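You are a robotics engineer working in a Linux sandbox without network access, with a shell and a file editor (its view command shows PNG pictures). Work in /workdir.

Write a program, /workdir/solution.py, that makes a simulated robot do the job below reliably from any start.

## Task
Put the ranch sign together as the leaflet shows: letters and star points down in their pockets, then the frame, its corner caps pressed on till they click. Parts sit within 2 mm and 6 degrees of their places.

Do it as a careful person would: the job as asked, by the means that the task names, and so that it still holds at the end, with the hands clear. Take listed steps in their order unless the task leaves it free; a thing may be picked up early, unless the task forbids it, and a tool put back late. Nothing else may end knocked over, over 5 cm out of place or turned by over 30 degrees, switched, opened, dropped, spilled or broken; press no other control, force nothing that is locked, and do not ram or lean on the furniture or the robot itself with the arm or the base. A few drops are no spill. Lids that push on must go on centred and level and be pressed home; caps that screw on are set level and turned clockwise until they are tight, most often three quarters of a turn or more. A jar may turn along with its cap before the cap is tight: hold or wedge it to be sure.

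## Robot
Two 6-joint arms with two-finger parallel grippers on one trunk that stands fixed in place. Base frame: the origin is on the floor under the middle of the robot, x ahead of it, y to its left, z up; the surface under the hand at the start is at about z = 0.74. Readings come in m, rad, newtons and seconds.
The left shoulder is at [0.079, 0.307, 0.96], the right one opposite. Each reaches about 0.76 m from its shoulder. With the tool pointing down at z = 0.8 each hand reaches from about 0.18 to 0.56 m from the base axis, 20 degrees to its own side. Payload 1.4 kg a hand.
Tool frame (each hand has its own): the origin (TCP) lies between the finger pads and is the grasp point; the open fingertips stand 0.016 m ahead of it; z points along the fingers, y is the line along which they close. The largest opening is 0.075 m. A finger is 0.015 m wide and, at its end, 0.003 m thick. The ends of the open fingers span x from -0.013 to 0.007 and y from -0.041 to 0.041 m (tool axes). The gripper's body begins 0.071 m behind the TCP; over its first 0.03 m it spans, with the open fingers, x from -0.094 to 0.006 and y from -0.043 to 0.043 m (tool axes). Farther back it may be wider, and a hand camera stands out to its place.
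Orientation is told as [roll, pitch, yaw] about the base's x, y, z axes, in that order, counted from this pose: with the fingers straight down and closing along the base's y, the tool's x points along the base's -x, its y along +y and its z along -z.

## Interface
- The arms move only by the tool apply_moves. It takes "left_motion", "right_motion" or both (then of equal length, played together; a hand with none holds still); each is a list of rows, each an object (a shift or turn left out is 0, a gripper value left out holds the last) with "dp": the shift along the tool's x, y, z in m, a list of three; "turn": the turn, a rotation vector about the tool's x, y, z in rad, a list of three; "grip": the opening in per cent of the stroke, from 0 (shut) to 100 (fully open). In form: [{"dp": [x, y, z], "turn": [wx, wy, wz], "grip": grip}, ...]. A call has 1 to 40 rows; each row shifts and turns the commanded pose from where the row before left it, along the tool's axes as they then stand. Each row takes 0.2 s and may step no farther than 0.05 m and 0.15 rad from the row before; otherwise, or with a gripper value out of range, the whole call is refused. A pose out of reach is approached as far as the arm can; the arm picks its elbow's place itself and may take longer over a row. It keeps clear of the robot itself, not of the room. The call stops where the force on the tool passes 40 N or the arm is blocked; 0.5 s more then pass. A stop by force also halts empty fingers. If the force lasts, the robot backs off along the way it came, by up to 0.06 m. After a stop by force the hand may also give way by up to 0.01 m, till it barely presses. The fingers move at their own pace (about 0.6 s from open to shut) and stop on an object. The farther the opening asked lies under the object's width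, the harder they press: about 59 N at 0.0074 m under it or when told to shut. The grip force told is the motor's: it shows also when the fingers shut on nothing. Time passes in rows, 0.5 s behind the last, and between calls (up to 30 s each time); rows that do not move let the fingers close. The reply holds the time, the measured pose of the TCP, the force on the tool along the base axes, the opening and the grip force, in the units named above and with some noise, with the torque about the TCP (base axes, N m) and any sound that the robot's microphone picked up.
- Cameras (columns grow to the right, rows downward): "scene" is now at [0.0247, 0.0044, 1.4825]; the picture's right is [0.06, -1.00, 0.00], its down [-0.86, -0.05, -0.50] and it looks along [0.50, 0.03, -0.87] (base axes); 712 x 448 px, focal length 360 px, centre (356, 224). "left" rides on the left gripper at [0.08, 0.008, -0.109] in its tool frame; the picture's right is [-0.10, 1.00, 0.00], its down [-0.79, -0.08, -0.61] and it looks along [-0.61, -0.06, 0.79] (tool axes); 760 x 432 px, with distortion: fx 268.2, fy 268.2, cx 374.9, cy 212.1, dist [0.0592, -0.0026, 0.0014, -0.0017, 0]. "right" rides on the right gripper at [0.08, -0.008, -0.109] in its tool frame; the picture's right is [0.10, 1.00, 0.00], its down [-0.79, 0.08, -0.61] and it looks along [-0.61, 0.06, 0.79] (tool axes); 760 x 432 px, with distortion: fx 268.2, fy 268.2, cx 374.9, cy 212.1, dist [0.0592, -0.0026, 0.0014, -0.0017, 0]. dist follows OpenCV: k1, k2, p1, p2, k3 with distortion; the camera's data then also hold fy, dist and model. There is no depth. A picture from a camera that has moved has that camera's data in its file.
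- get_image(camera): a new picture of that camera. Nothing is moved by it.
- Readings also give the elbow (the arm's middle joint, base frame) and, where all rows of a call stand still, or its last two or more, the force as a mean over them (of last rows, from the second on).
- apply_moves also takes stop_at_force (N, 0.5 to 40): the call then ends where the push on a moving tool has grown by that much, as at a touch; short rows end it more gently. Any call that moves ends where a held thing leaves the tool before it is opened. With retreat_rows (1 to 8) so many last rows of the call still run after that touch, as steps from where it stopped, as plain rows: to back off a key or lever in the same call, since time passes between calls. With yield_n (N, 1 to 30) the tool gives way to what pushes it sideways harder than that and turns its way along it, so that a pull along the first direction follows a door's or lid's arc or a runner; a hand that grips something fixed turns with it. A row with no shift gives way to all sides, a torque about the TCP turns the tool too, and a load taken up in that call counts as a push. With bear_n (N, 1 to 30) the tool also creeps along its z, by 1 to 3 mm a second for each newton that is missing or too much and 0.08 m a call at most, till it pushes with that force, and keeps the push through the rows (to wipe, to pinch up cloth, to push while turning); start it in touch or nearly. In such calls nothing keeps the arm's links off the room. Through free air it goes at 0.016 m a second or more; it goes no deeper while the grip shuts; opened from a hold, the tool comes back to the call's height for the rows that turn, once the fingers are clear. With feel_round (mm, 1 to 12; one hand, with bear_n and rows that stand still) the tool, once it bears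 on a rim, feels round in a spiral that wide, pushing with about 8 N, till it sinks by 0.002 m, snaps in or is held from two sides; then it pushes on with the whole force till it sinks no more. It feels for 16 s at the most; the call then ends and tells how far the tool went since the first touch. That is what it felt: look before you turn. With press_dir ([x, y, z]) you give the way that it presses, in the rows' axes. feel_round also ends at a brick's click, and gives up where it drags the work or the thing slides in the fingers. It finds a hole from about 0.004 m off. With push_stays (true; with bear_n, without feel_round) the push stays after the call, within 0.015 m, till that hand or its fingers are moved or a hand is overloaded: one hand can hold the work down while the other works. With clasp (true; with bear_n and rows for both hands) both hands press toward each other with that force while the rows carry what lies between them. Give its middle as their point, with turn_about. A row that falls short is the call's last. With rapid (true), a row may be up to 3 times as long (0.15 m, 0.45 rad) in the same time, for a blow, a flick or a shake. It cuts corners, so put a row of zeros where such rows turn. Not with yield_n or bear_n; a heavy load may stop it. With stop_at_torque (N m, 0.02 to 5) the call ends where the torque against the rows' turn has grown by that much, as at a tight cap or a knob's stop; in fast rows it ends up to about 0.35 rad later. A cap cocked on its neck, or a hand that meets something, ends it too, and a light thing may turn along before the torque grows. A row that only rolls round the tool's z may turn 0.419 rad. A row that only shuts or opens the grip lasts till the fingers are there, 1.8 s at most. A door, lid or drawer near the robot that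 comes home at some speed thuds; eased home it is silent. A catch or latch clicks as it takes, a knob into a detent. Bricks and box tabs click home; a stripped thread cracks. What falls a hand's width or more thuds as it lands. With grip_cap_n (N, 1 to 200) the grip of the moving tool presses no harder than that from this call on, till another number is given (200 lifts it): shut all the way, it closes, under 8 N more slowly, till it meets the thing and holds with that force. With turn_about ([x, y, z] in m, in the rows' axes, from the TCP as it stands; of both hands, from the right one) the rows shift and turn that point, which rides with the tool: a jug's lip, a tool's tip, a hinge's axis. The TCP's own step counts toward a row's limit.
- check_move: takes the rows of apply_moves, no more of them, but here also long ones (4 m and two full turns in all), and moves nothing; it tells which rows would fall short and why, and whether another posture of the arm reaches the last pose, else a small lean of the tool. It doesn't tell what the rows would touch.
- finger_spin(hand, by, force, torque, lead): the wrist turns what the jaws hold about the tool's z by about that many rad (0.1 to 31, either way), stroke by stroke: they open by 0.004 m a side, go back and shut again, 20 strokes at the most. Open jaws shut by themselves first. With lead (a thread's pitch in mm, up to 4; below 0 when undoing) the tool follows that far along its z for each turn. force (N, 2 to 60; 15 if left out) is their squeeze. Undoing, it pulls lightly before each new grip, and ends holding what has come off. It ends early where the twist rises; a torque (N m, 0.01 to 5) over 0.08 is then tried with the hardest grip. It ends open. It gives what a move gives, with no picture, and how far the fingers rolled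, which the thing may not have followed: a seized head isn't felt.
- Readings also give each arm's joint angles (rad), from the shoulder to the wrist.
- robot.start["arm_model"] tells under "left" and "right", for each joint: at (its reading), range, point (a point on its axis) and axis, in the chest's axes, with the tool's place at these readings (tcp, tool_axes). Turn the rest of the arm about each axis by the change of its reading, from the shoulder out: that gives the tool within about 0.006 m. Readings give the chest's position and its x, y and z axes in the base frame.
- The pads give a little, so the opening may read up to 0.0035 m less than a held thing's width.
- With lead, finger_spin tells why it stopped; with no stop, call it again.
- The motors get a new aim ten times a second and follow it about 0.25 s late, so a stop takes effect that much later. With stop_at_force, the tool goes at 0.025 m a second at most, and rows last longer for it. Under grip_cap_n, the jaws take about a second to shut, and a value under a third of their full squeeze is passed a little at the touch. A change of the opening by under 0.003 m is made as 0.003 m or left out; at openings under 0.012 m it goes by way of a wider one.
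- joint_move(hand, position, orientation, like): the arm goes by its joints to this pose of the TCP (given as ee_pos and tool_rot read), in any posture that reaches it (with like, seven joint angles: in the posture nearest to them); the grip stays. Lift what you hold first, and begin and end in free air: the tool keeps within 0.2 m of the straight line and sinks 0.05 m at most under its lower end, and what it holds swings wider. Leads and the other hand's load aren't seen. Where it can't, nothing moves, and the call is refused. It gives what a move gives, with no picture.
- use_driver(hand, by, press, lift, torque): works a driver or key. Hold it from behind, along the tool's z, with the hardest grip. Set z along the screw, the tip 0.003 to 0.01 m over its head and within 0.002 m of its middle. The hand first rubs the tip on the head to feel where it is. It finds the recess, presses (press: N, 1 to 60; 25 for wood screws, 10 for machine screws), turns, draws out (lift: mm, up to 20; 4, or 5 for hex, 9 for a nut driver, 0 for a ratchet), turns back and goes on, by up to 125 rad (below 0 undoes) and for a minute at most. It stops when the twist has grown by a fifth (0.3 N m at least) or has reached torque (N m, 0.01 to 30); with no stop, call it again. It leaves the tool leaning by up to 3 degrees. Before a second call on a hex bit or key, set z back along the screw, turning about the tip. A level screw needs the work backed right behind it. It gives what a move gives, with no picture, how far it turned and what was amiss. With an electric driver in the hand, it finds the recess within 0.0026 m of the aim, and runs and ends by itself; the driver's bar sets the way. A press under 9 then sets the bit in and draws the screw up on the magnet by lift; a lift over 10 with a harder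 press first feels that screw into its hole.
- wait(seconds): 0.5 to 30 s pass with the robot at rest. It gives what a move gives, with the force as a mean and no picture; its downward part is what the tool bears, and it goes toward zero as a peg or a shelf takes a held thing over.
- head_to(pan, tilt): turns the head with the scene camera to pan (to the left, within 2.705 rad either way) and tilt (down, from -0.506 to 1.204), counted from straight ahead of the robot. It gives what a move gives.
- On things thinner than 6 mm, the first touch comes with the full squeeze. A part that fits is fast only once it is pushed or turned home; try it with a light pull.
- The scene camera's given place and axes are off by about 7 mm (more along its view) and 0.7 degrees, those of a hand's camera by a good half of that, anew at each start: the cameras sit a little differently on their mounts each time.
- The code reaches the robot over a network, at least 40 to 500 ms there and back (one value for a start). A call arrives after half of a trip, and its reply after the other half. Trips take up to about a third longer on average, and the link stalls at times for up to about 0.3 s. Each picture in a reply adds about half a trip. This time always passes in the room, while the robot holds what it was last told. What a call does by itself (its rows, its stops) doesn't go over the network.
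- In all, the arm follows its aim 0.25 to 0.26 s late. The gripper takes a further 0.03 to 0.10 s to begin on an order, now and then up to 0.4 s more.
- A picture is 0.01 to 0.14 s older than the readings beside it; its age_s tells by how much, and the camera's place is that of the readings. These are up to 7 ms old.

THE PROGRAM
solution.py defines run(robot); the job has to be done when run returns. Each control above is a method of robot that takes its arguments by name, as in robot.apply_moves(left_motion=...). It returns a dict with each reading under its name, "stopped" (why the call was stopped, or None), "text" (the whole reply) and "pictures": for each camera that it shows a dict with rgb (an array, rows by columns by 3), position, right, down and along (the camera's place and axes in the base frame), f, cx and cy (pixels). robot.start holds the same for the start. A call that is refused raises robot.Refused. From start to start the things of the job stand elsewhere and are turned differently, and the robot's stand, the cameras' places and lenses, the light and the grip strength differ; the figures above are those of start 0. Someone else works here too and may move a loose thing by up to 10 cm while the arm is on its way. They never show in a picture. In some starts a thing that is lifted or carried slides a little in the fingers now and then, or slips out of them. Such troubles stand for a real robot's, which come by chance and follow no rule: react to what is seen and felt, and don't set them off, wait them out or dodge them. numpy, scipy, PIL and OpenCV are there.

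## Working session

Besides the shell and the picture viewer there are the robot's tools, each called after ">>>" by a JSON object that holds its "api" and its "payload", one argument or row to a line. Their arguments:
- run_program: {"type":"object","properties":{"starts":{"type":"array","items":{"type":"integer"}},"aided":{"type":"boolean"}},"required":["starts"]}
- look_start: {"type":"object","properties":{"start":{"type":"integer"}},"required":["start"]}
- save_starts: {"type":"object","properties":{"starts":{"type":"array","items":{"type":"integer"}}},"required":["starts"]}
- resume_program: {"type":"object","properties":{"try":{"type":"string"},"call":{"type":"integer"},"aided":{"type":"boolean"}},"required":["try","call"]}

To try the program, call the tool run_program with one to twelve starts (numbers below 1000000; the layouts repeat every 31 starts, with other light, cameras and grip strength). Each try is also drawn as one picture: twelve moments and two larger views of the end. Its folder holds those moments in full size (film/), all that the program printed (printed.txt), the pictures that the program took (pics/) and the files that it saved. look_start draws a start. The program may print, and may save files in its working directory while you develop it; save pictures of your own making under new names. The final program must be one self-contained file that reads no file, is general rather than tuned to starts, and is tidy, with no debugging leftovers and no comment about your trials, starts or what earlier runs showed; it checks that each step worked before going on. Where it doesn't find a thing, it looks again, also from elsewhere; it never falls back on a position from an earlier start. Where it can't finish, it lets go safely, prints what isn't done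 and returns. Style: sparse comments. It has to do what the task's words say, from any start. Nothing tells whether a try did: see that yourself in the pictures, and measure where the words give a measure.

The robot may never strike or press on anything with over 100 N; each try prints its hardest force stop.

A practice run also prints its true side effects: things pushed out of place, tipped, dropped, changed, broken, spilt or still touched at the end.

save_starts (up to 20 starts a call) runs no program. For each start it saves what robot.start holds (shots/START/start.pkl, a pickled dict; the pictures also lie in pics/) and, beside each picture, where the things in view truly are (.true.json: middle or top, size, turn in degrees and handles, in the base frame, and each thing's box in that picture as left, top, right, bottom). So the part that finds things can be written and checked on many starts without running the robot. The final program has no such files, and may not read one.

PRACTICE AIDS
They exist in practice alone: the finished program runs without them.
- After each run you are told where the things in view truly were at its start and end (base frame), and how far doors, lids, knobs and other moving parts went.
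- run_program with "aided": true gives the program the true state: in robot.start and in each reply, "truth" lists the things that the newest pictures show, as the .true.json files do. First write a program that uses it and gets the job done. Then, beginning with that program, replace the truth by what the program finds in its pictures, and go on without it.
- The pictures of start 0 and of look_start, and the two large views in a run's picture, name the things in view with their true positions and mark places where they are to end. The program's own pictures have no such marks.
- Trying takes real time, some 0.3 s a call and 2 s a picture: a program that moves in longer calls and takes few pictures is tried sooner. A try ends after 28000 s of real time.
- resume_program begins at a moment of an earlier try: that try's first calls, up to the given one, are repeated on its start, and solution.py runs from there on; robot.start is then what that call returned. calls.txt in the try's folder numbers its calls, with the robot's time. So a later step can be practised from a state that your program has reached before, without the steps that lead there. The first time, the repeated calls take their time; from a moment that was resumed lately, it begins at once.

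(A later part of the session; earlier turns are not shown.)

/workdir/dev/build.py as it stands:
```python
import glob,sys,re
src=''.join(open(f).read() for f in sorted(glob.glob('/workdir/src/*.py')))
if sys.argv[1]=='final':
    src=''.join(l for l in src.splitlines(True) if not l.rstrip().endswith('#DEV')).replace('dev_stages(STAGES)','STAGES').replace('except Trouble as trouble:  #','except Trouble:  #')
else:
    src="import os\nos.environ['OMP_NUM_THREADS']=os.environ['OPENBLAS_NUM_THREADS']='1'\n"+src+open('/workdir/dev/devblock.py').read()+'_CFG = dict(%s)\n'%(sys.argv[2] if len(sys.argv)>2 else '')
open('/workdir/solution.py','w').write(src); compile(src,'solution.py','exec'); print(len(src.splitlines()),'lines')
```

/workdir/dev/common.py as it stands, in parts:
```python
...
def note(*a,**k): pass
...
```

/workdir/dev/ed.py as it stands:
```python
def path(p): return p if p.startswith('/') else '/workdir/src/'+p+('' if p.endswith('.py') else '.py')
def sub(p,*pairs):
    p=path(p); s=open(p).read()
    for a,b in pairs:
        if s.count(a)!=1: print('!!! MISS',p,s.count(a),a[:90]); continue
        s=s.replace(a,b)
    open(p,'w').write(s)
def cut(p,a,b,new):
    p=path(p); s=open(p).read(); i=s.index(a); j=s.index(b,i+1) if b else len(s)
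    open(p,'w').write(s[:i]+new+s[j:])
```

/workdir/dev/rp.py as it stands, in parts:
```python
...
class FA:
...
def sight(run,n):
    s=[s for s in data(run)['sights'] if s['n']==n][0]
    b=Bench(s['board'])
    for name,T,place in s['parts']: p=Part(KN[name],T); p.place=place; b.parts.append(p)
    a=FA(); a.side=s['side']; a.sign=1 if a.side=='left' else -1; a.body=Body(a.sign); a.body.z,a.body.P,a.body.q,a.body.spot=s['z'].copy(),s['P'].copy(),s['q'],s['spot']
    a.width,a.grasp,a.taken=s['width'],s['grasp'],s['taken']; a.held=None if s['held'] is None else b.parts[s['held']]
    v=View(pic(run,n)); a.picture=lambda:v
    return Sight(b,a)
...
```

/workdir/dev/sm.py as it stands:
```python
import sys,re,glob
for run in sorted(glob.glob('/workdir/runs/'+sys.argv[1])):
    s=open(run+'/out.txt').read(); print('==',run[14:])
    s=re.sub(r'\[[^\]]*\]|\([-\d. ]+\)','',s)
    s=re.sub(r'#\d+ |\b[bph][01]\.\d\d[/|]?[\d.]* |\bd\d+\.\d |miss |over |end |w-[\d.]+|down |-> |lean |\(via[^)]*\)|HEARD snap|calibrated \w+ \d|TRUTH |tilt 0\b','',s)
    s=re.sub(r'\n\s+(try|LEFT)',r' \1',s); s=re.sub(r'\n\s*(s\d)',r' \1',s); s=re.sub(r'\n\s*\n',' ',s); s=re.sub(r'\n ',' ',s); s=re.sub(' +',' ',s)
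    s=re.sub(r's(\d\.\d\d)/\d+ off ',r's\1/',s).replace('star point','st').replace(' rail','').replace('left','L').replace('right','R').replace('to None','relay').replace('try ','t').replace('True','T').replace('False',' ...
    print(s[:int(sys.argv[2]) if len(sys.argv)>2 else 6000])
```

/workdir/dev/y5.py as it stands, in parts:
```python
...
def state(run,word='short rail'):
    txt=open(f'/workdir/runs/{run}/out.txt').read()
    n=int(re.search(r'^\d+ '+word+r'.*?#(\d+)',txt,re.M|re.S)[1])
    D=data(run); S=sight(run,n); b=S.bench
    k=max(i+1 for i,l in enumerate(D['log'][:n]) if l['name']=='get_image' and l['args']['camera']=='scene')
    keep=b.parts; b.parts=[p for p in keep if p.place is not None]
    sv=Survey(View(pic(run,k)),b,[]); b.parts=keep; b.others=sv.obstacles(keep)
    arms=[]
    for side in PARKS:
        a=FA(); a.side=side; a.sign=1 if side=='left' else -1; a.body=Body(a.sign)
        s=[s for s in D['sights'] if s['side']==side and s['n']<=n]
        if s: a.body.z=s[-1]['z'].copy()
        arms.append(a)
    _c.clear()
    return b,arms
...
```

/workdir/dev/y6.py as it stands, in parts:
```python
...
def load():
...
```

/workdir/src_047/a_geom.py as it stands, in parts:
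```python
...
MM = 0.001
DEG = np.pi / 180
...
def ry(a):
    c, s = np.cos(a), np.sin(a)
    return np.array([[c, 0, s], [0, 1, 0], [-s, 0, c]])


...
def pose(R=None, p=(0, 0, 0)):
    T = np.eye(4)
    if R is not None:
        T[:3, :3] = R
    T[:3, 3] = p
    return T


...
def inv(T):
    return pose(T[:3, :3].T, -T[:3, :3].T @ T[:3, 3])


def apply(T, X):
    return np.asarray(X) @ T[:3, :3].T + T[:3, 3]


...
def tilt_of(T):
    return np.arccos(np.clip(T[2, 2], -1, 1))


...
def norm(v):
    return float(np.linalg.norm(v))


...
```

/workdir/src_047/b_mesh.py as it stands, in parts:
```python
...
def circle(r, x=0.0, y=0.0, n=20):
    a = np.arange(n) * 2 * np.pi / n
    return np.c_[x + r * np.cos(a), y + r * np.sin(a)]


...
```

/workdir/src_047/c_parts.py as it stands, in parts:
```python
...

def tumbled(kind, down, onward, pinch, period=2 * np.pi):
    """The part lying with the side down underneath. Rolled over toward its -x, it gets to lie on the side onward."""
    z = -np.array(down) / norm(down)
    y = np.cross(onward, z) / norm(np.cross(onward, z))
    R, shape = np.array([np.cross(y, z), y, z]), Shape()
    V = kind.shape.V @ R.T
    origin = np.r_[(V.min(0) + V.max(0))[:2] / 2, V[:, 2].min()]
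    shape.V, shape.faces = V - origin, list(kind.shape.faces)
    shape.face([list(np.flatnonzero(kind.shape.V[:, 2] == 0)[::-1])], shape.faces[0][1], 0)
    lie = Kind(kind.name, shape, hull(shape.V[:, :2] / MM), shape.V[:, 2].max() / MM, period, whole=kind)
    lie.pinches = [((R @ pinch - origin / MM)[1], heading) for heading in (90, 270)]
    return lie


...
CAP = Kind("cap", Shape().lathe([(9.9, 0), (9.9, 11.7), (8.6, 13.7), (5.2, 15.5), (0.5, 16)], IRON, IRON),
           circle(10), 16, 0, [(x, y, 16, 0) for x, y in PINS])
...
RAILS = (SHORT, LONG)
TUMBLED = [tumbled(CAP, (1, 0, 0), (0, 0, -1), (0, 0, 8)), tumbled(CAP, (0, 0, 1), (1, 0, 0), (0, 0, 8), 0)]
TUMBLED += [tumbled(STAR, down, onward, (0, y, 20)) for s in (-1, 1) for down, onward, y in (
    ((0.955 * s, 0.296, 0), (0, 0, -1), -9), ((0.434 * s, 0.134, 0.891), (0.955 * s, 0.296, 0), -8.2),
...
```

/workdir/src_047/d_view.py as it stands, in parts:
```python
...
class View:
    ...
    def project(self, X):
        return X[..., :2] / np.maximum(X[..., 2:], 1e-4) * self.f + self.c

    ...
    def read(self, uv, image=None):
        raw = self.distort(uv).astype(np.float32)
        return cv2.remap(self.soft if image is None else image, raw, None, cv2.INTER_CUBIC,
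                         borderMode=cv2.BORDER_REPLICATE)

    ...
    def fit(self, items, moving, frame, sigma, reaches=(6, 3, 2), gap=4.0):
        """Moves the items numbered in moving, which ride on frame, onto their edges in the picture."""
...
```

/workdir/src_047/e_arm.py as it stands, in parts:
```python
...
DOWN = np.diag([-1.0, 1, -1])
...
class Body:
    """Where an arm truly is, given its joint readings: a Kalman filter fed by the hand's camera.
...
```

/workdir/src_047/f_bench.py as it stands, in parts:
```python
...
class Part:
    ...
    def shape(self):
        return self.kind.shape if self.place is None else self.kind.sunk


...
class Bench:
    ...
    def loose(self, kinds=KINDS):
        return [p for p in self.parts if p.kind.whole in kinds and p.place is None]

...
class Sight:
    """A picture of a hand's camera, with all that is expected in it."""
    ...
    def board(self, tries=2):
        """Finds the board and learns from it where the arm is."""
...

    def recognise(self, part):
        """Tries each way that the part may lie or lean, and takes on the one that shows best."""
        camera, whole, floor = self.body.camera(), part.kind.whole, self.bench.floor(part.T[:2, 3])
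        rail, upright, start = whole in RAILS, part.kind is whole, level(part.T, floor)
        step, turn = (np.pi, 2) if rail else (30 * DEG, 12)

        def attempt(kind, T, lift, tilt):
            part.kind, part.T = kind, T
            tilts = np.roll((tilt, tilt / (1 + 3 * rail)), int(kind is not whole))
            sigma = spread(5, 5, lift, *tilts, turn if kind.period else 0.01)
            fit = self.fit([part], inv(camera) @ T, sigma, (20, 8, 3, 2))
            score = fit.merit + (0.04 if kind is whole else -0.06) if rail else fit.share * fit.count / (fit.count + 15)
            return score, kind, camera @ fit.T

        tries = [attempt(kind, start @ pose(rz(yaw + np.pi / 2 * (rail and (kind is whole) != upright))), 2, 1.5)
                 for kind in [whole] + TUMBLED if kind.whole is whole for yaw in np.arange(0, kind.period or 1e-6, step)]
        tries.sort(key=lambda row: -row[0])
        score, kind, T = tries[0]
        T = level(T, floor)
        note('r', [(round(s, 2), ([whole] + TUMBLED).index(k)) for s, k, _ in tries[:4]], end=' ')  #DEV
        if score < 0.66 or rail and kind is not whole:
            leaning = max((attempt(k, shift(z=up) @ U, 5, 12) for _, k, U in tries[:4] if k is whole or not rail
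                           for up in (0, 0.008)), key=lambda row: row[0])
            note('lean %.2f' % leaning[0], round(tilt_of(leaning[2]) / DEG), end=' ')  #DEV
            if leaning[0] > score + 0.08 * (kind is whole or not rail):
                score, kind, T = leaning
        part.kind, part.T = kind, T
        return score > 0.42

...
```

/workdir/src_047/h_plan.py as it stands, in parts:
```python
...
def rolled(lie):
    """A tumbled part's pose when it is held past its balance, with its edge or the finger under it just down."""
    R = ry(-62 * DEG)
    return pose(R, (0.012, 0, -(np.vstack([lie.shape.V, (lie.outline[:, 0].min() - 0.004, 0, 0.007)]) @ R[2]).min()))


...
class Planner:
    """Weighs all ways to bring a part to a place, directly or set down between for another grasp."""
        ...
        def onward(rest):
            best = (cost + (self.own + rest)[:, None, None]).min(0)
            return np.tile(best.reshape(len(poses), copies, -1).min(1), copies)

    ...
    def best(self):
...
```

```bash
cd /workdir/dev; cat > e15d.py <<'E'
from ed import *
sub('c_parts',('''def tumbled(kind, down, onward, pinch, period=2 * np.pi):
    """The part lying with the side down underneath. Rolled over toward its -x, it gets to lie on the side onward."""
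''','''def tumbled(kind, down, onward, pinch, period=2 * np.pi, headings=(90, 270)):
    """The part lying with the side down underneath. Rolled over toward its -x, it gets to lie on the side onward."""
'''),("""    lie.pinches = [((R @ pinch - origin / MM)[1], heading) for heading in (90, 270)]
""","""    lie.upright, lie.pinches = pose(R, -origin), [((R @ pinch - origin / MM)[1], heading) for heading in headings]
"""),("""TUMBLED = [tumbled(CAP, (1, 0, 0), (0, 0, -1), (0, 0, 8)), tumbled(CAP, (0, 0, 1), (1, 0, 0), (0, 0, 8), 0)]
""","""ON_DOME = tumbled(CAP, (0, 0, 1), (1, 0, 0), (0, 0, 8), 0, (0, 180))
TUMBLED = [tumbled(CAP, (1, 0, 0), (0, 0, -1), (0, 0, 8)), ON_DOME]
"""))
sub('h_plan',("""    R = ry(-62 * DEG)
    return pose(R, (0.012, 0, -(np.vstack([lie.shape.V, (lie.outline[:, 0].min() - 0.004, 0, 0.007)]) @ R[2]).min()))
""","""    R, finger = ry(-(82 if lie is ON_DOME else 62) * DEG), (lie.outline[:, 0].min() - 0.004, 0, 0.007)
    lowest = np.vstack([lie.shape.V] + [finger] * (lie is not ON_DOME)) @ R[2]
    return pose(R, (0.012, 0, -lowest.min()))
"""))
sub('f_bench',("""            score = fit.merit + (0.04 if kind is whole else -0.06) if rail else fit.share * fit.count / (fit.count + 15)
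""","""            score = fit.merit + (0.04 if kind is whole else -0.06) if rail else fit.share * fit.count / (fit.count + 15)
            if whole is CAP and kind is not CAP:
                score += 0.15 * self.bore(fit.T @ kind.upright)
"""),("""    def recognise(self, part):""","""    def bore(self, T):
        \"\"\"For a cap at T: 1 if its dark bore shows, -1 if it ought to but doesn't, 0 if it faces away.\"\"\"
        if T[:3, 2] @ T[:3, 3] < 0.3 * norm(T[:3, 3]):
            return 0
        rings = apply(T, np.insert([circle(2), circle(7.2)], 2, 0, 2) * MM)
        inner, outer = self.view.read(self.view.project(rings), self.view.rgb).sum(-1)
        note('bore %.2f' % (np.percentile(inner, 30) / np.percentile(outer, 30)), end=' ')  #DEV
        return 1 if np.percentile(inner, 30) < 0.6 * np.percentile(outer, 30) else -1

    def recognise(self, part):"""))
E
PYTHONPATH=. python e15d.py; grep -n "def apply" -A3 ../src/a_geom.py; cat common.py | head -20
cat > z9.py <<'E'
from rp import *
import re,common,io
for run in sys.argv[1:]:
    txt=open(f'/workdir/runs/{run}/out.txt').read()
    rows=re.findall(r'#(\d+) b[\d./]+ (?:d[\d.]+ )?r \[([^\]]*)\]([^\n#]*)',txt)
    for n,old,rest in rows:
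        S=sight(run,int(n))
        caps=[p for p in S.bench.parts if p.kind.whole is CAP and p.place is None]
        if not caps: continue
        p=min(S.bench.loose(),key=lambda p:norm((inv(S.arm.at)@p.T)[:3,3]))
        if p.kind.whole is not CAP: continue
        buf=[]; G=Sight.recognise.__globals__; G['note']=lambda *a,**k:None
        S.board(1); G['note']=lambda *a,**k:buf.append(' '.join(map(str,a)))
        ok=S.recognise(p)
        b=sorted(float(x[5:]) for x in buf if x.startswith('bore'))
        print(run[-3:],n,'old',old[:9],rest[:32].replace('TRUTH',''),'| new',([CAP]+TUMBLED).index(p.kind),ok,[x for x in buf if x.startswith('r ')][0][2:],b[:3],flush=True)
E
timeout 500 python z9.py 049_start216 049_start205 049_start200 2>&1 | cut -c1-190
```

```text
52:def apply(T, X):
53-    return np.asarray(X) @ T[:3, :3].T + T[:3, 3]
54-
55-
import os
os.environ['OMP_NUM_THREADS']=os.environ['OPENBLAS_NUM_THREADS']='1'
import glob,pickle,time,json,sys
def note(*a,**k): pass
def keep_sight(s): pass
def keep_rest(*a): pass
def mmdeg(T): return (to_vec(T)/spread(1,1,1,1,1,1)).round(1)
for _f in sorted(glob.glob('/workdir/src/*.py')): exec(compile(open(_f).read(),_f,'exec'))
np.set_printoptions(suppress=True,precision=4,linewidth=200)
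def save(n,im): cv2.imwrite('/workdir/view/'+n+'.png',np.ascontiguousarray(np.clip(im,0,255).astype('u1')[...,::-1]) if im.ndim==3 else im)
def pics(run):
    L=pickle.load(open(f'/workdir/runs/{run}/log.pkl','rb')); out={}
    for i,l in enumerate(L):
        if l['name']=='get_image':
            c=l['args']['camera']; p=dict(l['reply']['pictures'][c]); p.update(cam=c,tag=l.get('tag'),state=l['state'],cmd=l.get('cmd')); out[i]=p
    return out
def overlay(v,items,scale=2,roi=None,col=(0,255,255)):
    ids,_,_=v.paint(items)
    x0,y0,x1,y1=roi or (0,0,v.w,v.h)
    U,V=np.meshgrid((np.arange(int((x1-x0)*scale))+.5)/scale-.5+x0,(np.arange(int((y1-y0)*scale))+.5)/scale-.5+y0)
216 136 old (0.75, 0)  is 0  z0.748 tilt 0 | new 0 True [(0.75, 0), (0.69, 1), (0.65, 1), (0.44, 2)] [0.98, 1.11, 1.2]
216 154 old (0.76, 0)  is 0  z0.748 tilt 180 | new 2 True [(0.84, 2), (0.76, 0), (0.58, 1), (0.56, 1)] [0.1, 0.85, 0.99]
216 212 old (0.73, 0)  is 0  z0.748 tilt 180 | new 2 True [(0.84, 2), (0.73, 0), (0.61, 1), (0.56, 1)] [0.05, 0.96, 0.98]
216 220 old (0.76, 0)  is 0  z0.748 tilt 180 | new 2 True [(0.84, 2), (0.76, 0), (0.7, 1), (0.63, 1)] [0.06, 0.96, 0.99]
216 279 old (0.74, 0)  is 0  z0.748 tilt 180 | new 2 True [(0.86, 2), (0.74, 0), (0.61, 1), (0.55, 1)] [0.08, 1.01, 1.04]
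216 287 old (0.74, 0)  is 0  z0.748 tilt 180 | new 2 True [(0.82, 2), (0.74, 0), (0.63, 1), (0.55, 1)] [0.03, 0.93, 1.01]
216 354 old (0.76, 0)  is 0  z0.748 tilt 180 | new 2 True [(0.85, 2), (0.76, 0), (0.61, 1), (0.61, 1)] [0.1, 0.98, 1.02]
216 412 old (0.76, 0)  is 0  z0.748 tilt 180 | new 2 True [(0.85, 2), (0.76, 0), (0.63, 1), (0.59, 1)] [0.07, 0.98, 1.0]
216 460 old (0.77, 0)  is 0  z0.748 tilt 180 | new 2 True [(0.84, 2), (0.77, 0), (0.64, 1), (0.62, 1)] [0.1, 0.94, 0.98]
216 518 old (0.76, 0)  is 0  z0.748 tilt 180 | new 2 True [(0.86, 2), (0.76, 0), (0.65, 1), (0.58, 1)] [0.06, 1.0, 1.01]
216 565 old (0.75, 0)  is 0  z0.748 tilt 180 | new 2 True [(0.84, 2), (0.75, 0), (0.58, 1), (0.53, 1)] [0.09, 0.97, 0.97]
216 608 old (0.74, 0)  is 0  z0.748 tilt 180 | new 2 True [(0.86, 2), (0.74, 0), (0.56, 1), (0.54, 1)] [0.06, 0.97, 0.98]
216 664 old (0.75, 0)  is 0  z0.748 tilt 180 | new 2 True [(0.89, 2), (0.75, 0), (0.65, 1), (0.65, 1)] [0.1, 0.94, 1.01]
216 718 old (0.75, 0)  is 0  z0.748 tilt 180 | new 2 True [(0.85, 2), (0.75, 0), (0.62, 1), (0.56, 1)] [0.11, 0.96, 1.03]
216 726 old (0.74, 0)  is 0  z0.748 tilt 180 | new 2 True [(0.84, 2), (0.74, 0), (0.58, 1), (0.57, 1)] [0.1, 1.0, 1.01]
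216 768 old (0.75, 0)  is 0  z0.748 tilt 180 | new 2 True [(0.85, 2), (0.75, 0), (0.63, 1), (0.62, 1)] [0.09, 1.01, 1.02]
216 831 old (0.75, 0)  is 0  z0.748 tilt 180 | new 2 True [(0.82, 2), (0.75, 0), (0.59, 1), (0.55, 1)] [0.05, 0.94, 0.98]
216 894 old (0.75, 0)  is 0  z0.748 tilt 180 | new 2 True [(0.86, 2), (0.75, 0), (0.65, 1), (0.59, 1)] [0.06, 0.98, 0.99]
216 902 old (0.76, 0)  is 0  z0.748 tilt 180 | new 2 True [(0.84, 2), (0.76, 0), (0.63, 1), (0.61, 1)] [0.07, 0.92, 0.96]
216 942 old (0.75, 0)  is 0  z0.748 tilt 180 | new 2 True [(0.84, 2), (0.75, 0), (0.6, 1), (0.58, 1)] [0.06, 0.99, 1.03]
216 1008 old (0.76, 0)  is 0  z0.748 tilt 180 | new 2 True [(0.83, 2), (0.76, 0), (0.58, 1), (0.58, 1)] [0.04, 0.88, 0.93]
216 1049 old (0.72, 0)  is 0  z0.748 tilt 180 | new 2 True [(0.83, 2), (0.72, 0), (0.61, 1), (0.56, 1)] [0.07, 0.98, 0.99]
205 315 old (0.2, 1),  lean 0.47 22 is 1  z0.766  | new 2 False [(0.34, 2), (0.31, 1), (0.2, 1), (0.2, 1)] [0.02, 0.04, 0.35]
205 333 old (0.2, 1),  lean 0.39 2  | new 2 True [(0.32, 2), (0.27, 1), (0.21, 1), (0.2, 1)] [0.05, 0.05, 0.4]
205 335 old (0.54, 2)  lean 0.65 12 is 1  z0.766  | new 2 True [(0.69, 2), (0.51, 1), (0.48, 1), (0.47, 1)] [0.01, 0.15, 0.17]
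205 360 old (0.21, 1)  lean 0.27 12  | new 2 False [(0.34, 2), (0.3, 1), (0.24, 1), (0.18, 1)] [0.03, 0.05, 0.39]
205 362 old (0.54, 2)  lean 0.62 14 is 2  z0.766  | new 2 True [(0.69, 2), (0.52, 1), (0.48, 1), (0.47, 1)] [0.0, 0.13, 0.16]
205 364 old (0.47, 2)  lean 0.53 5  | new 2 True [(0.62, 2), (0.29, 1), (0.17, 1), (0.17, 1)] [0.0, 0.01, 1.01]
205 383 old (0.73, 0)  is 0  | new 2 True [(0.85, 2), (0.73, 0), (0.63, 1), (0.62, 1)] [0.05, 0.91, 0.93]
205 444 old (0.72, 0)  is 0  | new 2 True [(0.84, 2), (0.72, 0), (0.7, 1), (0.57, 1)] [0.16, 1.03, 1.03]
205 497 old (0.74, 0)  is 0  | new 2 True [(0.85, 2), (0.74, 0), (0.57, 1), (0.38, 1)] [0.18, 1.01, 1.14]
205 562 old (0.74, 0)  is 0  | new 2 True [(0.85, 2), (0.74, 0), (0.66, 1), (0.5, 1)] [0.16, 1.05, 1.06]
205 610 old (0.75, 0)  is 0  | new 2 True [(0.87, 2), (0.75, 0), (0.64, 1), (0.47, 1)] [0.16, 1.06, 1.08]
205 661 old (0.73, 2)  is 2  | new 2 True [(0.88, 2), (0.72, 0), (0.63, 1), (0.55, 1)] [0.18, 1.05, 1.08]
205 663 old (0.6, 2),  lean 0.61 1  | new 2 True [(0.75, 2), (0.53, 0), (0.47, 1), (0.29, 1)] [0.14, 1.19, 1.32]
205 682 old (0.72, 0)  is 0  | new 2 True [(0.84, 2), (0.72, 0), (0.63, 1), (0.62, 1)] [0.02, 0.99, 1.02]
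205 730 old (0.73, 0)  is 0  | new 2 True [(0.86, 2), (0.73, 0), (0.63, 1), (0.54, 1)] [0.17, 1.05, 1.16]
205 789 old (0.72, 0)  is 0  | new 2 True [(0.84, 2), (0.72, 0), (0.65, 1), (0.48, 1)] [0.17, 1.06, 1.07]
205 851 old (0.72, 0)  is 0  | new 2 True [(0.86, 2), (0.72, 0), (0.63, 1), (0.53, 1)] [0.16, 1.08, 1.09]
205 903 old (0.74, 0)  is 0  | new 2 True [(0.85, 2), (0.74, 0), (0.63, 1), (0.54, 1)] [0.18, 1.06, 1.09]
205 963 old (0.72, 2)  is 2  | new 2 True [(0.87, 2), (0.7, 0), (0.61, 1), (0.41, 1)] [0.16, 1.07, 1.09]
205 965 old (0.67, 0)  OTHER LIE | new 2 True [(0.81, 2), (0.67, 0), (0.43, 1), (0.35, 1)] [0.12, 1.29, 1.42]
205 1027 old (0.74, 0)  is 0  | new 2 True [(0.85, 2), (0.74, 0), (0.62, 1), (0.39, 1)] [0.16, 1.04, 1.07]
205 1087 old (0.74, 0)  is 0  | new 2 True [(0.86, 2), (0.74, 0), (0.58, 1), (0.44, 1)] [0.18, 1.07, 1.08]
205 1095 old (0.74, 0)  is 0  | new 2 True [(0.81, 2), (0.74, 0), (0.67, 1), (0.62, 1)] [0.2, 1.0, 1.07]
205 1161 old (0.75, 0)  is 0  | new 2 True [(0.86, 2), (0.75, 0), (0.63, 1), (0.51, 1)] [0.19, 1.03, 1.04]
205 1211 old (0.72, 0)  is 0  | new 2 True [(0.81, 2), (0.72, 0), (0.66, 1), (0.43, 1)] [0.2, 1.03, 1.05]
205 1255 old (0.73, 2)  is 2  | new 2 True [(0.88, 2), (0.7, 0), (0.63, 1), (0.36, 1)] [0.16, 1.08, 1.09]
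200 203 old (0.1, 1),  lean 0.09 3  | new 1 False [(0.08, 1), (0.04, 1), (0.04, 1), (0.02, 1)] [0.99, 1.01, 1.06]
200 205 old (0.0, 0),  lean 0.00 0 RULED OUT  | new 1 False [(0.0, 0), (0.0, 1), (0.0, 1), (0.0, 1)] [0.93, 1.02, 1.02]
200 210 old (0.72, 2)  is 2  | new 2 True [(0.87, 2), (0.52, 1), (0.52, 1), (0.51, 1)] [-0.01, 0.71, 0.73]
200 212 old (0.78, 0)  OTHER LIE | new 2 True [(0.89, 2), (0.78, 0), (0.4, 1), (0.36, 1)] [0.01, 0.7, 1.72]
200 276 old (0.76, 0)  is 0  | new 2 True [(0.85, 2), (0.76, 0), (0.59, 1), (0.58, 1)] [0.03, 0.97, 1.0]
200 338 old (0.76, 0)  is 0  | new 2 True [(0.86, 2), (0.76, 0), (0.63, 1), (0.56, 1)] [0.04, 0.9, 0.94]
200 403 old (0.71, 2)  is 2  | new 2 True [(0.86, 2), (0.54, 0), (0.48, 1), (0.48, 1)] [-0.01, 0.64, 0.76]
200 406 old (0.79, 0)  OTHER LIE | new 2 True [(0.9, 2), (0.79, 0), (0.4, 1), (0.37, 1)] [0.2, 1.14, 1.18]
200 460 old (0.75, 0)  is 0  | new 2 True [(0.85, 2), (0.75, 0), (0.67, 1), (0.63, 1)] [0.04, 0.92, 0.99]
200 511 old (0.71, 0)  is 0  | new 2 True [(0.76, 2), (0.71, 0), (0.62, 1), (0.56, 1)] [0.03, 1.02, 1.05]
200 568 old (0.76, 0)  is 0  | new 2 True [(0.85, 2), (0.76, 0), (0.66, 1), (0.6, 1)] [0.04, 0.92, 0.97]
200 630 old (0.77, 0)  is 0  | new 2 True [(0.85, 2), (0.77, 0), (0.6, 1), (0.59, 1)] [0.05, 0.97, 1.0]
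200 695 old (0.75, 0)  is 0  | new 2 True [(0.85, 2), (0.75, 0), (0.66, 1), (0.66, 1)] [0.02, 0.83, 0.92]
200 754 old (0.69, 2)  is 2  | new 2 True [(0.84, 2), (0.57, 1), (0.53, 0), (0.53, 1)] [-0.01, 0.58, 0.59]
200 757 old (0.79, 0)  OTHER LIE | new 2 True [(0.88, 2), (0.79, 0), (0.48, 1), (0.43, 1)] [0.21, 1.19, 1.23]
200 805 old (0.74, 0)  is 0  | new 2 True [(0.84, 2), (0.74, 0), (0.65, 1), (0.61, 1)] [0.06, 0.9, 1.0]
200 858 old (0.76, 0)  is 0  | new 2 True [(0.89, 2), (0.76, 0), (0.62, 1), (0.61, 1)] [0.02, 0.93, 0.96]
200 906 old (0.69, 2)  is 2  | new 2 True [(0.84, 2), (0.55, 0), (0.51, 1), (0.45, 1)] [-0.02, 0.68, 0.77]
200 909 old (0.78, 0)  OTHER LIE | new 2 True [(0.87, 2), (0.78, 0), (0.5, 1), (0.46, 1)] [0.19, 1.13, 1.14]
200 956 old (0.76, 0)  is 0  | new 2 True [(0.87, 2), (0.76, 0), (0.67, 1), (0.61, 1)] [0.02, 1.02, 1.07]
200 984 old (0.75, 2)  is 2  | new 2 True [(0.9, 2), (0.55, 1), (0.54, 0), (0.52, 1)] [-0.01, 0.68, 0.73]
200 986 old (0.62, 2)  lean 0.65 7  | new 2 True [(0.77, 2), (0.2, 1), (0.05, 1), (0.03, 1)] [0.0, 0.61, 0.67]
200 1006 old (0.76, 0)  is 0  | new 2 True [(0.87, 2), (0.76, 0), (0.6, 1), (0.59, 1)] [0.02, 0.93, 0.99]
200 1015 old (0.74, 0)  is 0  | new 2 True [(0.89, 2), (0.74, 0), (0.61, 1), (0.58, 1)] [0.01, 0.91, 1.04]
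200 1030 old (0.58, 1)  lean 0.55 4 is 1  | new 1 True [(0.58, 1), (0.27, 1), (0.26, 0), (0.18, 1)] [0.75, 0.77, 1.01]
```

```bash
cd /workdir/dev; cat > e15e.py <<'E'
from ed import *
sub('f_bench',("score += 0.15 * self.bore","score += 0.2 * self.bore"),("""        note('bore %.2f' % (np.percentile(inner, 30) / np.percentile(outer, 30)), end=' ')  #DEV
        return 1 if np.percentile(inner, 30) < 0.6 *""","""        return 1 if np.percentile(inner, 30) < 0.4 *"""))
E
PYTHONPATH=. python e15e.py; cat > z10.py <<'E'
from rp import *
for run,n in (('049_start216',154),('049_start205',383),('049_start200',210),('049_start205',362)):
    S=sight(run,n); S.board(1)
    p=min(S.bench.loose(),key=lambda p:norm((inv(S.arm.at)@p.T)[:3,3])); S.recognise(p)
    arms=[]
    for side,sign in (('left',1),('right',-1)):
        a=FA(); a.side=side; a.sign=sign; a.body=Body(sign); arms.append(a)
    t=time.time(); m=Planner(S.bench,arms,p,Counter()).best()
    print(run,n,p.T[:3,3],p.kind is ON_DOME,m and (m.arm.side,round(m.grasp.lean/DEG),m.end[:3,3],round(tilt_of(m.end@m.grasp.T@pose(DOWN))/DEG)),round(time.time()-t,1))
E
python z10.py; python build.py dev "stages=[4],drop=[('cap',60,0.03),('cap',75,0.02)],until=430"
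```

```text
049_start216 154 [0.2776 0.0149 0.74  ] True ('left', 41, array([0.4272, 0.3148, 0.7492]), 41) 0.3
049_start205 383 [0.4394 0.2353 0.74  ] True ('left', 41, array([0.4684, 0.2215, 0.7492]), 41) 0.2
049_start200 210 [0.2505 0.0721 0.74  ] True ('right', 41, array([ 0.3644, -0.1573,  0.7492]), 41) 0.2
049_start205 362 [ 0.5165 -0.1164  0.7575] True ('left', 46, array([0.4643, 0.2208, 0.7492]), 36) 0.2
2368 lines
```

>>> {"api": "run_program", "payload": {
  "starts": [200,205,216,223],
  "aided": true
}}

```text
start 200: the program ran to its end; ended at 266 s after 147 calls; force stops 0; side effects: none; picture: runs/050_start200/film.png
truly, at the start (base frame, m): wooden r letter middle [0.352, -0.394, 0.749], turned 78.0 degrees; wooden a letter middle [0.473, -0.35, 0.749], turned 127.0 degrees; wooden n letter middle [0.525, -0.46, 0.749], turned -158.0 degrees; wooden c letter middle [0.308, -0.194, 0.749], turned -146.0 degrees; wooden h letter middle [0.259, -0.365, 0.749], turned 50.0 degrees; star point middle [0.619, -0.381, 0.751], turned 128.0 degrees; star point middle [0.652, -0.265, 0.751], turned 5.0 degrees; star point middle [0.498, -0.272, 0.751], turned -24.0 degrees; star point middle [0.249, -0.073, 0.751], turned 162.0 degrees; star point middle [0.356, -0.297, 0.751], turned -57.0 degrees; short frame rail middle [0.425, 0.274, 0.748], turned -8.0 degrees; long frame rail middle [0.439, 0.391, 0.748], turned 0.0 degrees; short frame rail middle [0.44, 0.338, 0.748], turned -4.0 degrees; long frame rail middle [0.436, 0.542, 0.748], turned -4.0 degrees; corner cap middle [0.438, -0.219, 0.748], turned -18.0 degrees; corner cap middle [0.564, -0.208, 0.748], turned 106.0 degrees
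truly, at the end (base frame, m): wooden r letter middle [0.352, -0.394, 0.749], turned 78.0 degrees; wooden a letter middle [0.473, -0.35, 0.749], turned 127.0 degrees; wooden n letter middle [0.525, -0.46, 0.749], turned -158.0 degrees; wooden c letter middle [0.308, -0.194, 0.749], turned -146.0 degrees; wooden h letter middle [0.259, -0.365, 0.749], turned 50.0 degrees; star point middle [0.619, -0.381, 0.751], turned 128.0 degrees; star point middle [0.652, -0.265, 0.751], turned 5.0 degrees; star point middle [0.498, -0.272, 0.751], turned -24.0 degrees; star point middle [0.249, -0.073, 0.751], turned 162.0 degrees; star point middle [0.356, -0.297, 0.751], turned -57.0 degrees; short frame rail middle [0.425, 0.274, 0.748], turned -8.0 degrees; long frame rail middle [0.439, 0.391, 0.748], turned 0.0 degrees; short frame rail middle [0.44, 0.338, 0.748], turned -4.0 degrees; long frame rail middle [0.436, 0.542, 0.748], turned -4.0 degrees; corner cap middle [0.332, -0.099, 0.783], turned -88.0 degrees; corner cap middle [0.538, -0.099, 0.783], turned -103.0 degrees

start 205: the program ran to its end; ended at 331 s after 167 calls; force stops 0; side effects: none; picture: runs/050_start205/film.png
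truly, at the start (base frame, m): wooden r letter middle [0.59, -0.415, 0.749], turned 103.0 degrees; wooden a letter middle [0.32, 0.049, 0.749], turned -20.0 degrees; wooden n letter middle [0.702, -0.354, 0.749], turned -173.0 degrees; wooden c letter middle [0.36, -0.239, 0.749], turned 168.0 degrees; wooden h letter middle [0.363, -0.323, 0.749], turned 145.0 degrees; star point middle [0.367, -0.422, 0.751], turned 29.0 degrees; star point middle [0.468, -0.246, 0.751], turned 94.0 degrees; star point middle [0.487, -0.526, 0.751], turned -82.0 degrees; star point middle [0.784, -0.192, 0.751], turned 7.0 degrees; star point middle [0.664, -0.483, 0.751], turned -84.0 degrees; short frame rail middle [0.422, 0.257, 0.748], turned -12.0 degrees; long frame rail middle [0.527, 0.361, 0.748], turned 0.0 degrees; short frame rail middle [0.6, 0.48, 0.748], turned -175.0 degrees; long frame rail middle [0.451, 0.409, 0.748], turned -1.0 degrees; corner cap middle [0.551, -0.234, 0.748], turned -173.0 degrees; corner cap middle [0.744, -0.286, 0.748], turned 175.0 degrees
truly, at the end (base frame, m): wooden r letter middle [0.59, -0.415, 0.749], turned 103.0 degrees; wooden a letter middle [0.32, 0.049, 0.749], turned -20.0 degrees; wooden n letter middle [0.702, -0.354, 0.749], turned -173.0 degrees; wooden c letter middle [0.36, -0.239, 0.749], turned 168.0 degrees; wooden h letter middle [0.363, -0.323, 0.749], turned 145.0 degrees; star point middle [0.367, -0.422, 0.751], turned 29.0 degrees; star point middle [0.468, -0.246, 0.751], turned 94.0 degrees; star point middle [0.487, -0.526, 0.751], turned -82.0 degrees; star point middle [0.784, -0.192, 0.751], turned 7.0 degrees; star point middle [0.664, -0.483, 0.751], turned -84.0 degrees; short frame rail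 middle [0.422, 0.257, 0.748], turned -12.0 degrees; long frame rail middle [0.527, 0.361, 0.748], turned 0.0 degrees; short frame rail middle [0.6, 0.48, 0.748], turned -175.0 degrees; long frame rail middle [0.451, 0.409, 0.748], turned -1.0 degrees; corner cap middle [0.382, 0.149, 0.783], turned -95.0 degrees; corner cap middle [0.588, 0.149, 0.783], turned 14.0 degrees

start 216: the program ran to its end; ended at 434 s after 235 calls; force stops 0; side effects: none; picture: runs/050_start216/film.png
truly, at the start (base frame, m): wooden r letter middle [0.398, -0.303, 0.749], turned 11.0 degrees; wooden a letter middle [0.425, -0.189, 0.749], turned 153.0 degrees; wooden n letter middle [0.398, -0.411, 0.749], turned -20.0 degrees; wooden c letter middle [0.291, -0.224, 0.749], turned -169.0 degrees; wooden h letter middle [0.69, -0.281, 0.749], turned -127.0 degrees; star point middle [0.487, -0.127, 0.751], turned 179.0 degrees; star point middle [0.601, -0.081, 0.751], turned -84.0 degrees; star point middle [0.304, -0.407, 0.751], turned -81.0 degrees; star point middle [0.275, -0.142, 0.751], turned 165.0 degrees; star point middle [0.361, -0.114, 0.751], turned -53.0 degrees; short frame rail middle [0.376, 0.332, 0.748], turned -12.0 degrees; long frame rail middle [0.399, 0.411, 0.748], turned 6.0 degrees; long frame rail middle [0.408, 0.493, 0.748], turned -6.0 degrees; corner cap middle [0.631, -0.177, 0.748], turned -33.0 degrees; corner cap middle [0.507, -0.258, 0.748], turned 109.0 degrees; corner cap middle [0.539, -0.362, 0.748], turned 131.0 degrees
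truly, at the end (base frame, m): wooden r letter middle [0.398, -0.303, 0.749], turned 11.0 degrees; wooden a letter middle [0.441, -0.215, 0.749], turned 154.0 degrees; wooden n letter middle [0.398, -0.411, 0.749], turned -20.0 degrees; wooden c letter middle [0.303, -0.251, 0.749], turned -151.0 degrees; wooden h letter middle [0.69, -0.281, 0.749], turned -127.0 degrees; star point middle [0.487, -0.127, 0.751], turned 179.0 degrees; star point middle [0.601, -0.081, 0.751], turned -84.0 degrees; star point middle [0.304, -0.407, 0.751], turned -81.0 degrees; star point middle [0.3, -0.212, 0.751], turned 144.0 degrees; star point middle [0.365, -0.116, 0.751], turned -50.0 degrees; short frame rail middle [0.429, 0.635, 0.748], turned 29.0 degrees; corner cap middle [0.254, -0.04, 0.75], turned -150.0 degrees; corner cap middle [0.333, -0.05, 0.783], turned 51.0 degrees; corner cap middle [0.332, 0.248, 0.783], turned 152.0 degrees; corner cap middle [0.539, -0.049, 0.783], turned 42.0 degrees; pocketed backer board middle [0.435, 0.1, 0.761], turned -90.0 degrees
CRASH

start 223: the program ran to its end; ended at 288 s after 163 calls; force stops 0; side effects: none; picture: runs/050_start223/film.png
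truly, at the start (base frame, m): wooden r letter middle [0.764, -0.339, 0.749], turned 171.0 degrees; wooden n letter middle [0.357, -0.235, 0.749], turned 37.0 degrees; wooden c letter middle [0.317, -0.12, 0.749], turned 143.0 degrees; wooden h letter middle [0.563, -0.22, 0.749], turned 25.0 degrees; star point middle [0.439, -0.376, 0.751], turned 103.0 degrees; star point middle [0.572, -0.33, 0.751], turned 101.0 degrees; star point middle [0.579, -0.418, 0.751], turned -141.0 degrees; star point middle [0.296, -0.388, 0.751], turned -116.0 degrees; star point middle [0.401, -0.445, 0.751], turned 4.0 degrees; short frame rail middle [0.396, 0.239, 0.748], turned -174.0 degrees; long frame rail middle [0.474, 0.346, 0.748], turned 3.0 degrees; short frame rail middle [0.47, 0.293, 0.748], turned 1.0 degrees; long frame rail middle [0.531, 0.45, 0.748], turned -165.0 degrees; corner cap middle [0.642, -0.106, 0.748], turned -143.0 degrees; corner cap middle [0.696, -0.212, 0.748], turned -67.0 degrees; corner cap middle [0.404, -0.315, 0.748], turned -177.0 degrees
truly, at the end (base frame, m): wooden r letter middle [0.764, -0.339, 0.749], turned 171.0 degrees; wooden a letter middle [0.696, -0.471, 0.749], turned -40.0 degrees; wooden n letter middle [0.357, -0.235, 0.749], turned 37.0 degrees; wooden c letter middle [0.317, -0.12, 0.749], turned 143.0 degrees; wooden h letter middle [0.563, -0.22, 0.749], turned 25.0 degrees; star point middle [0.439, -0.376, 0.751], turned 103.0 degrees; star point middle [0.572, -0.33, 0.751], turned 101.0 degrees; star point middle [0.579, -0.418, 0.751], turned -141.0 degrees; star point middle [0.296, -0.388, 0.751], turned -116.0 degrees; star point middle [0.401, -0.445, 0.751], turned 4.0 degrees; short frame rail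 middle [0.396, 0.239, 0.748], turned -174.0 degrees; long frame rail middle [0.474, 0.346, 0.748], turned 3.0 degrees; short frame rail middle [0.47, 0.293, 0.748], turned 1.0 degrees; long frame rail middle [0.531, 0.45, 0.748], turned -165.0 degrees; corner cap middle [0.588, -0.149, 0.783], turned 3.0 degrees; corner cap middle [0.382, 0.149, 0.783], turned -78.0 degrees
```

```bash
cd /workdir/dev; python sm.py '050_*' 2300 | grep -v '^look\|Traceback' | cut -c1-170
```

```text
== 050_start200
4 cap L 28 to 0 TROUBLE DROPPED ON PURPOSE
45 EXAMINE cap 
r 0.30 15 r 0.57 3 is 1 
64 cap R 20 relay r 0.63 4 w0.0 
h away w18.4 
95 EXAMINE cap r is 0 
103 cap R 0 to 1 
TROUBLE the part isn't where it was
117 cap R 10 to 1 
NO DROP SPOT t1 S HOME LEFT T z0.783 
149 cap R -15 to 2 t1 S HOME LEFT T z0.783 
188 EXAMINE cap r is 0 
193 cap R 28 to 0 t0 S HOME LEFT T 
222 cap L 35 to 3 t0 SLID S HOME LEFT T real 368 cpu 12 clock 266.3

== 050_start205
5 cap R 0 to 1 TROUBLE DROPPED ON PURPOSE
56 EXAMINE cap r 0.30 5 r is 1 z0.768 tilt 88
65 cap R 20 relay r 0.34 4 
hz0.765 tilt 30 away w18.2 z0.748 
100 cap R 10 to 1 
NO DROP SPOT t1 S HOME LEFT T 
136 EXAMINE cap r is 0 z0.748 
141 cap R 28 to 0 t0 S HOME LEFT T z0.783 
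178 cap R 28 to 2 t0 S HOME LEFT T 
212 DRAG cap R 47 on off 
235 EXAMINE cap r is 0 z0.748 
241 cap R 46 relay hz0.756 tilt 1 266 cap L 20 to 3 t0 S HOME LEFT T z0.783 real 449 cpu 13 clock 331.3

== 050_start216
4 cap R 28 to 1 TROUBLE the fingers didn't close on the part
35 EXAMINE cap r is 0 z0.748 
40 cap R 35 to 1 TROUBLE DROPPED ON PURPOSE
65 EXAMINE cap r 0.31 19 r is 1 z0.750 tilt 86
73 cap R 0 relay r 0.35 3 w0.4 
hz0.767 tilt 27 away w17.9 z0.748 tilt 180
105 EXAMINE cap 
r is 2 z0.748 tilt 180
122 cap R 41 relay r 
hz0.761 tilt 98 away w21.8 z0.748 tilt 180
168 cap R 0 to 1 
NO DROP SPOT t0 S HOME LEFT T z0.783 
199 cap R 20 to 2 t0 S HOME LEFT T 
231 cap R 0 relay 
SLID h 255 cap L 0 to 0 t0 S HOME LEFT T 
292 EXAMINE cap r is 2 z0.748 tilt 180
294 cap R 41 relay r hz0.761 tilt 99 away w21.8 z0.750 tilt 88
338 EXAMINE cap r is 1 z0.750 tilt 88
345 cap L 28 relay r 0.55 5 w0.0 hz0.762 tilt 27 away w18.7 z0.752 tilt 31
(resync )
386 EXAMINE cap r is 2 z0.748 tilt 180
391 cap R 41 relay r 
hz0.757 tilt 99 away w21.8 z0.750 tilt 86
427 EXAMINE cap r is 1 z0.750 tilt 86
KeyError: 'time is up' real 592 cpu 28 clock 433.7

== 050_start223
4 cap R 35 to 0 TROUBLE the part isn't where it was
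25 cap R 0 to 1 
NO DROP SPOT t0 S HOME LEFT T 
56 EXAMINE cap r is 0 z0.748 
62 cap R 28 to 0 TROUBLE DROPPED ON PURPOSE
92 EXAMINE cap r is 1 z0.750 tilt 88
96 cap R 0 relay r 0.59 3 w0.0 
hz0.763 tilt 30 away w18.0 z0.748 
127 EXAMINE cap r is 0 z0.748 
131 cap R -15 to 2 t1 S HOME LEFT T z0.783 
168 cap R 41 to 0 t0 S HOME LEFT T z0.783 
201 cap R 0 relay h 225 cap L 28 to 3 t0 S S HOME LEFT T real 407 cpu 12 clock 287.5
```

```bash
cd /workdir/dev; grep -n "^73 cap\|^65 EXAM\|^338\|^345\|^122 cap" -A4 ../runs/050_start216/out.txt | cut -c1-300; python - <<'E'
import pickle,glob,re,collections,numpy as np
np.set_printoptions(suppress=True,precision=2,linewidth=200)
for f in sorted(glob.glob('/workdir/runs/0[45][079]*/log.pkl')):
    if not any(x in f for x in ('047','049','050')): continue
    L=pickle.load(open(f,'rb'))['log']
    for k,l in enumerate(L):
        for key,v in l['reply'].items():
            if 'reach' in key or 'short' in key:
                side=key.split()[0]
                print(f[14:26],k,len(l['args'].get(side+'_motion',[])),str(v)[:150],np.array(l['reply'].get(side+'_joint angles',[])),np.array(l['reply'].get(side+'_ee_pos',[])))
E
```

```text
11:65 EXAMINE cap [0.293 0.006] #43 b0.77/676 d2.9 r [(0.3, 0), (0.22, 1), (0.19, 1), (0.12, 1)] lean 0.31 19 #45 b0.80/798 d1.1 r [(0.73, 1), (0.48, 1), (0.47, 1), (0.47, 1)] is 1 TRUTH z0.750 tilt 86
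12:73 cap right lean 0 to None #47 b0.68/657 d2.1 r [(0.38, 1), (0.36, 0), (0.27, 1), (0.26, 1)] lean 0.35 3 #49 b0.61/487 d0.4 p0.43/20 [-0. 0.4 0.2] over [-0.1 0.4 0. ] #52 p0.32/14 [0. 0. 0.] miss [ 0.3 0.2 -0.1] w0.4 w-0.4 
13-#57 b0.87/540 d5.4 hover TRUTH z0.767 tilt 27
14-down [ 4.8 0.2 1.5 0. -0.6 -0.4]
15-#60 away w17.9 [-32.6 -5.6 2.7] TRUTH z0.748 tilt 180
16-look [0.443 0.106] 18 3 True [('A', 0.93, True), ('cap', 0.93, True)]
--
19:122 cap right lean 41 to None #77 b0.71/352 d1.5 r [(0.88, 2), (0.54, 0), (0.45, 1), (0.44, 1)] #79 b0.72/352 d0.4 p0.84/70 [ 0.8 -0.4 0. ] over [0.4 0.8 0.9] #82 p0.84/74 [0. 0. 0.] miss [1.4 1.1 5.6] over [ 0.4 0.4 -1. ] miss [0.5 0.2 4.7] miss [-0.5 -0.4 -0.9] w-0.3 w-1.1 
20-#91 b0.92/854 d0.4 hover TRUTH z0.761 tilt 98
21-down [ 6. -1.1 0.6 -0.2 -0.5 -0.2]
22-#94 away w21.8 [-39.3 -4.3 0.6] TRUTH z0.748 tilt 180
23-look [0.443 0.106] 17 2 True [('star point', 0.93, True), ('A', 0.93, True)]
--
43:338 EXAMINE cap [ 0.267 -0.036] #191 b0.78/500 d2.5 r [(0.7, 1), (0.65, 1), (0.63, 1), (0.45, 1)] is 1 TRUTH z0.750 tilt 88
44:345 cap left lean 28 to None #193 b0.69/95 d1.8 r [(0.5, 1), (0.46, 1), (0.38, 1), (0.36, 1)] lean 0.55 5 #195 b0.74/102 d1.7 p0.68/43 [ 1.5 -1.5 -0.2] over [ 0. -0.9 1.1] #198 p0.42/24 [ 0. 0.3 -0.1] miss [-0.4 0.9 -1.1] w0.0 w-0.4 
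45-(via 21 0 ) #204 b0.00/0 hover TRUTH z0.762 tilt 27
46-down [ 4.3 -0.9 -0.4 -0.1 -0.9 0.1]
47-#207 away w18.7 [-2.4 -3.9 6.4] TRUTH z0.752 tilt 31
48-(resync [ 9.3 -21.7 17.2 1.9 1. -1.3] )
049_start216 1000 1 row 1 (row 1: the arm can't take that pose from this posture; short by 0.0 m and 0.052 rad) [ 1.01  0.56  0.    2.04  0.18  1.34 -0.53] [0.25 0.04 0.77]
049_start216 1041 1 row 1 (row 1: the arm can't take that pose from this posture; short by 0.0 m and 0.052 rad) [ 0.86  0.43  0.    2.45 -0.35  1.13 -0.57] [ 0.25 -0.    0.76]
050_start216 205 16 row 6 (row 6: the arm would meet the robot's body; short by 0.004 m and 0.0 rad) [ 1.17  1.04  0.    1.78 -0.69  2.3   1.76] [ 0.36 -0.2   0.77]
```

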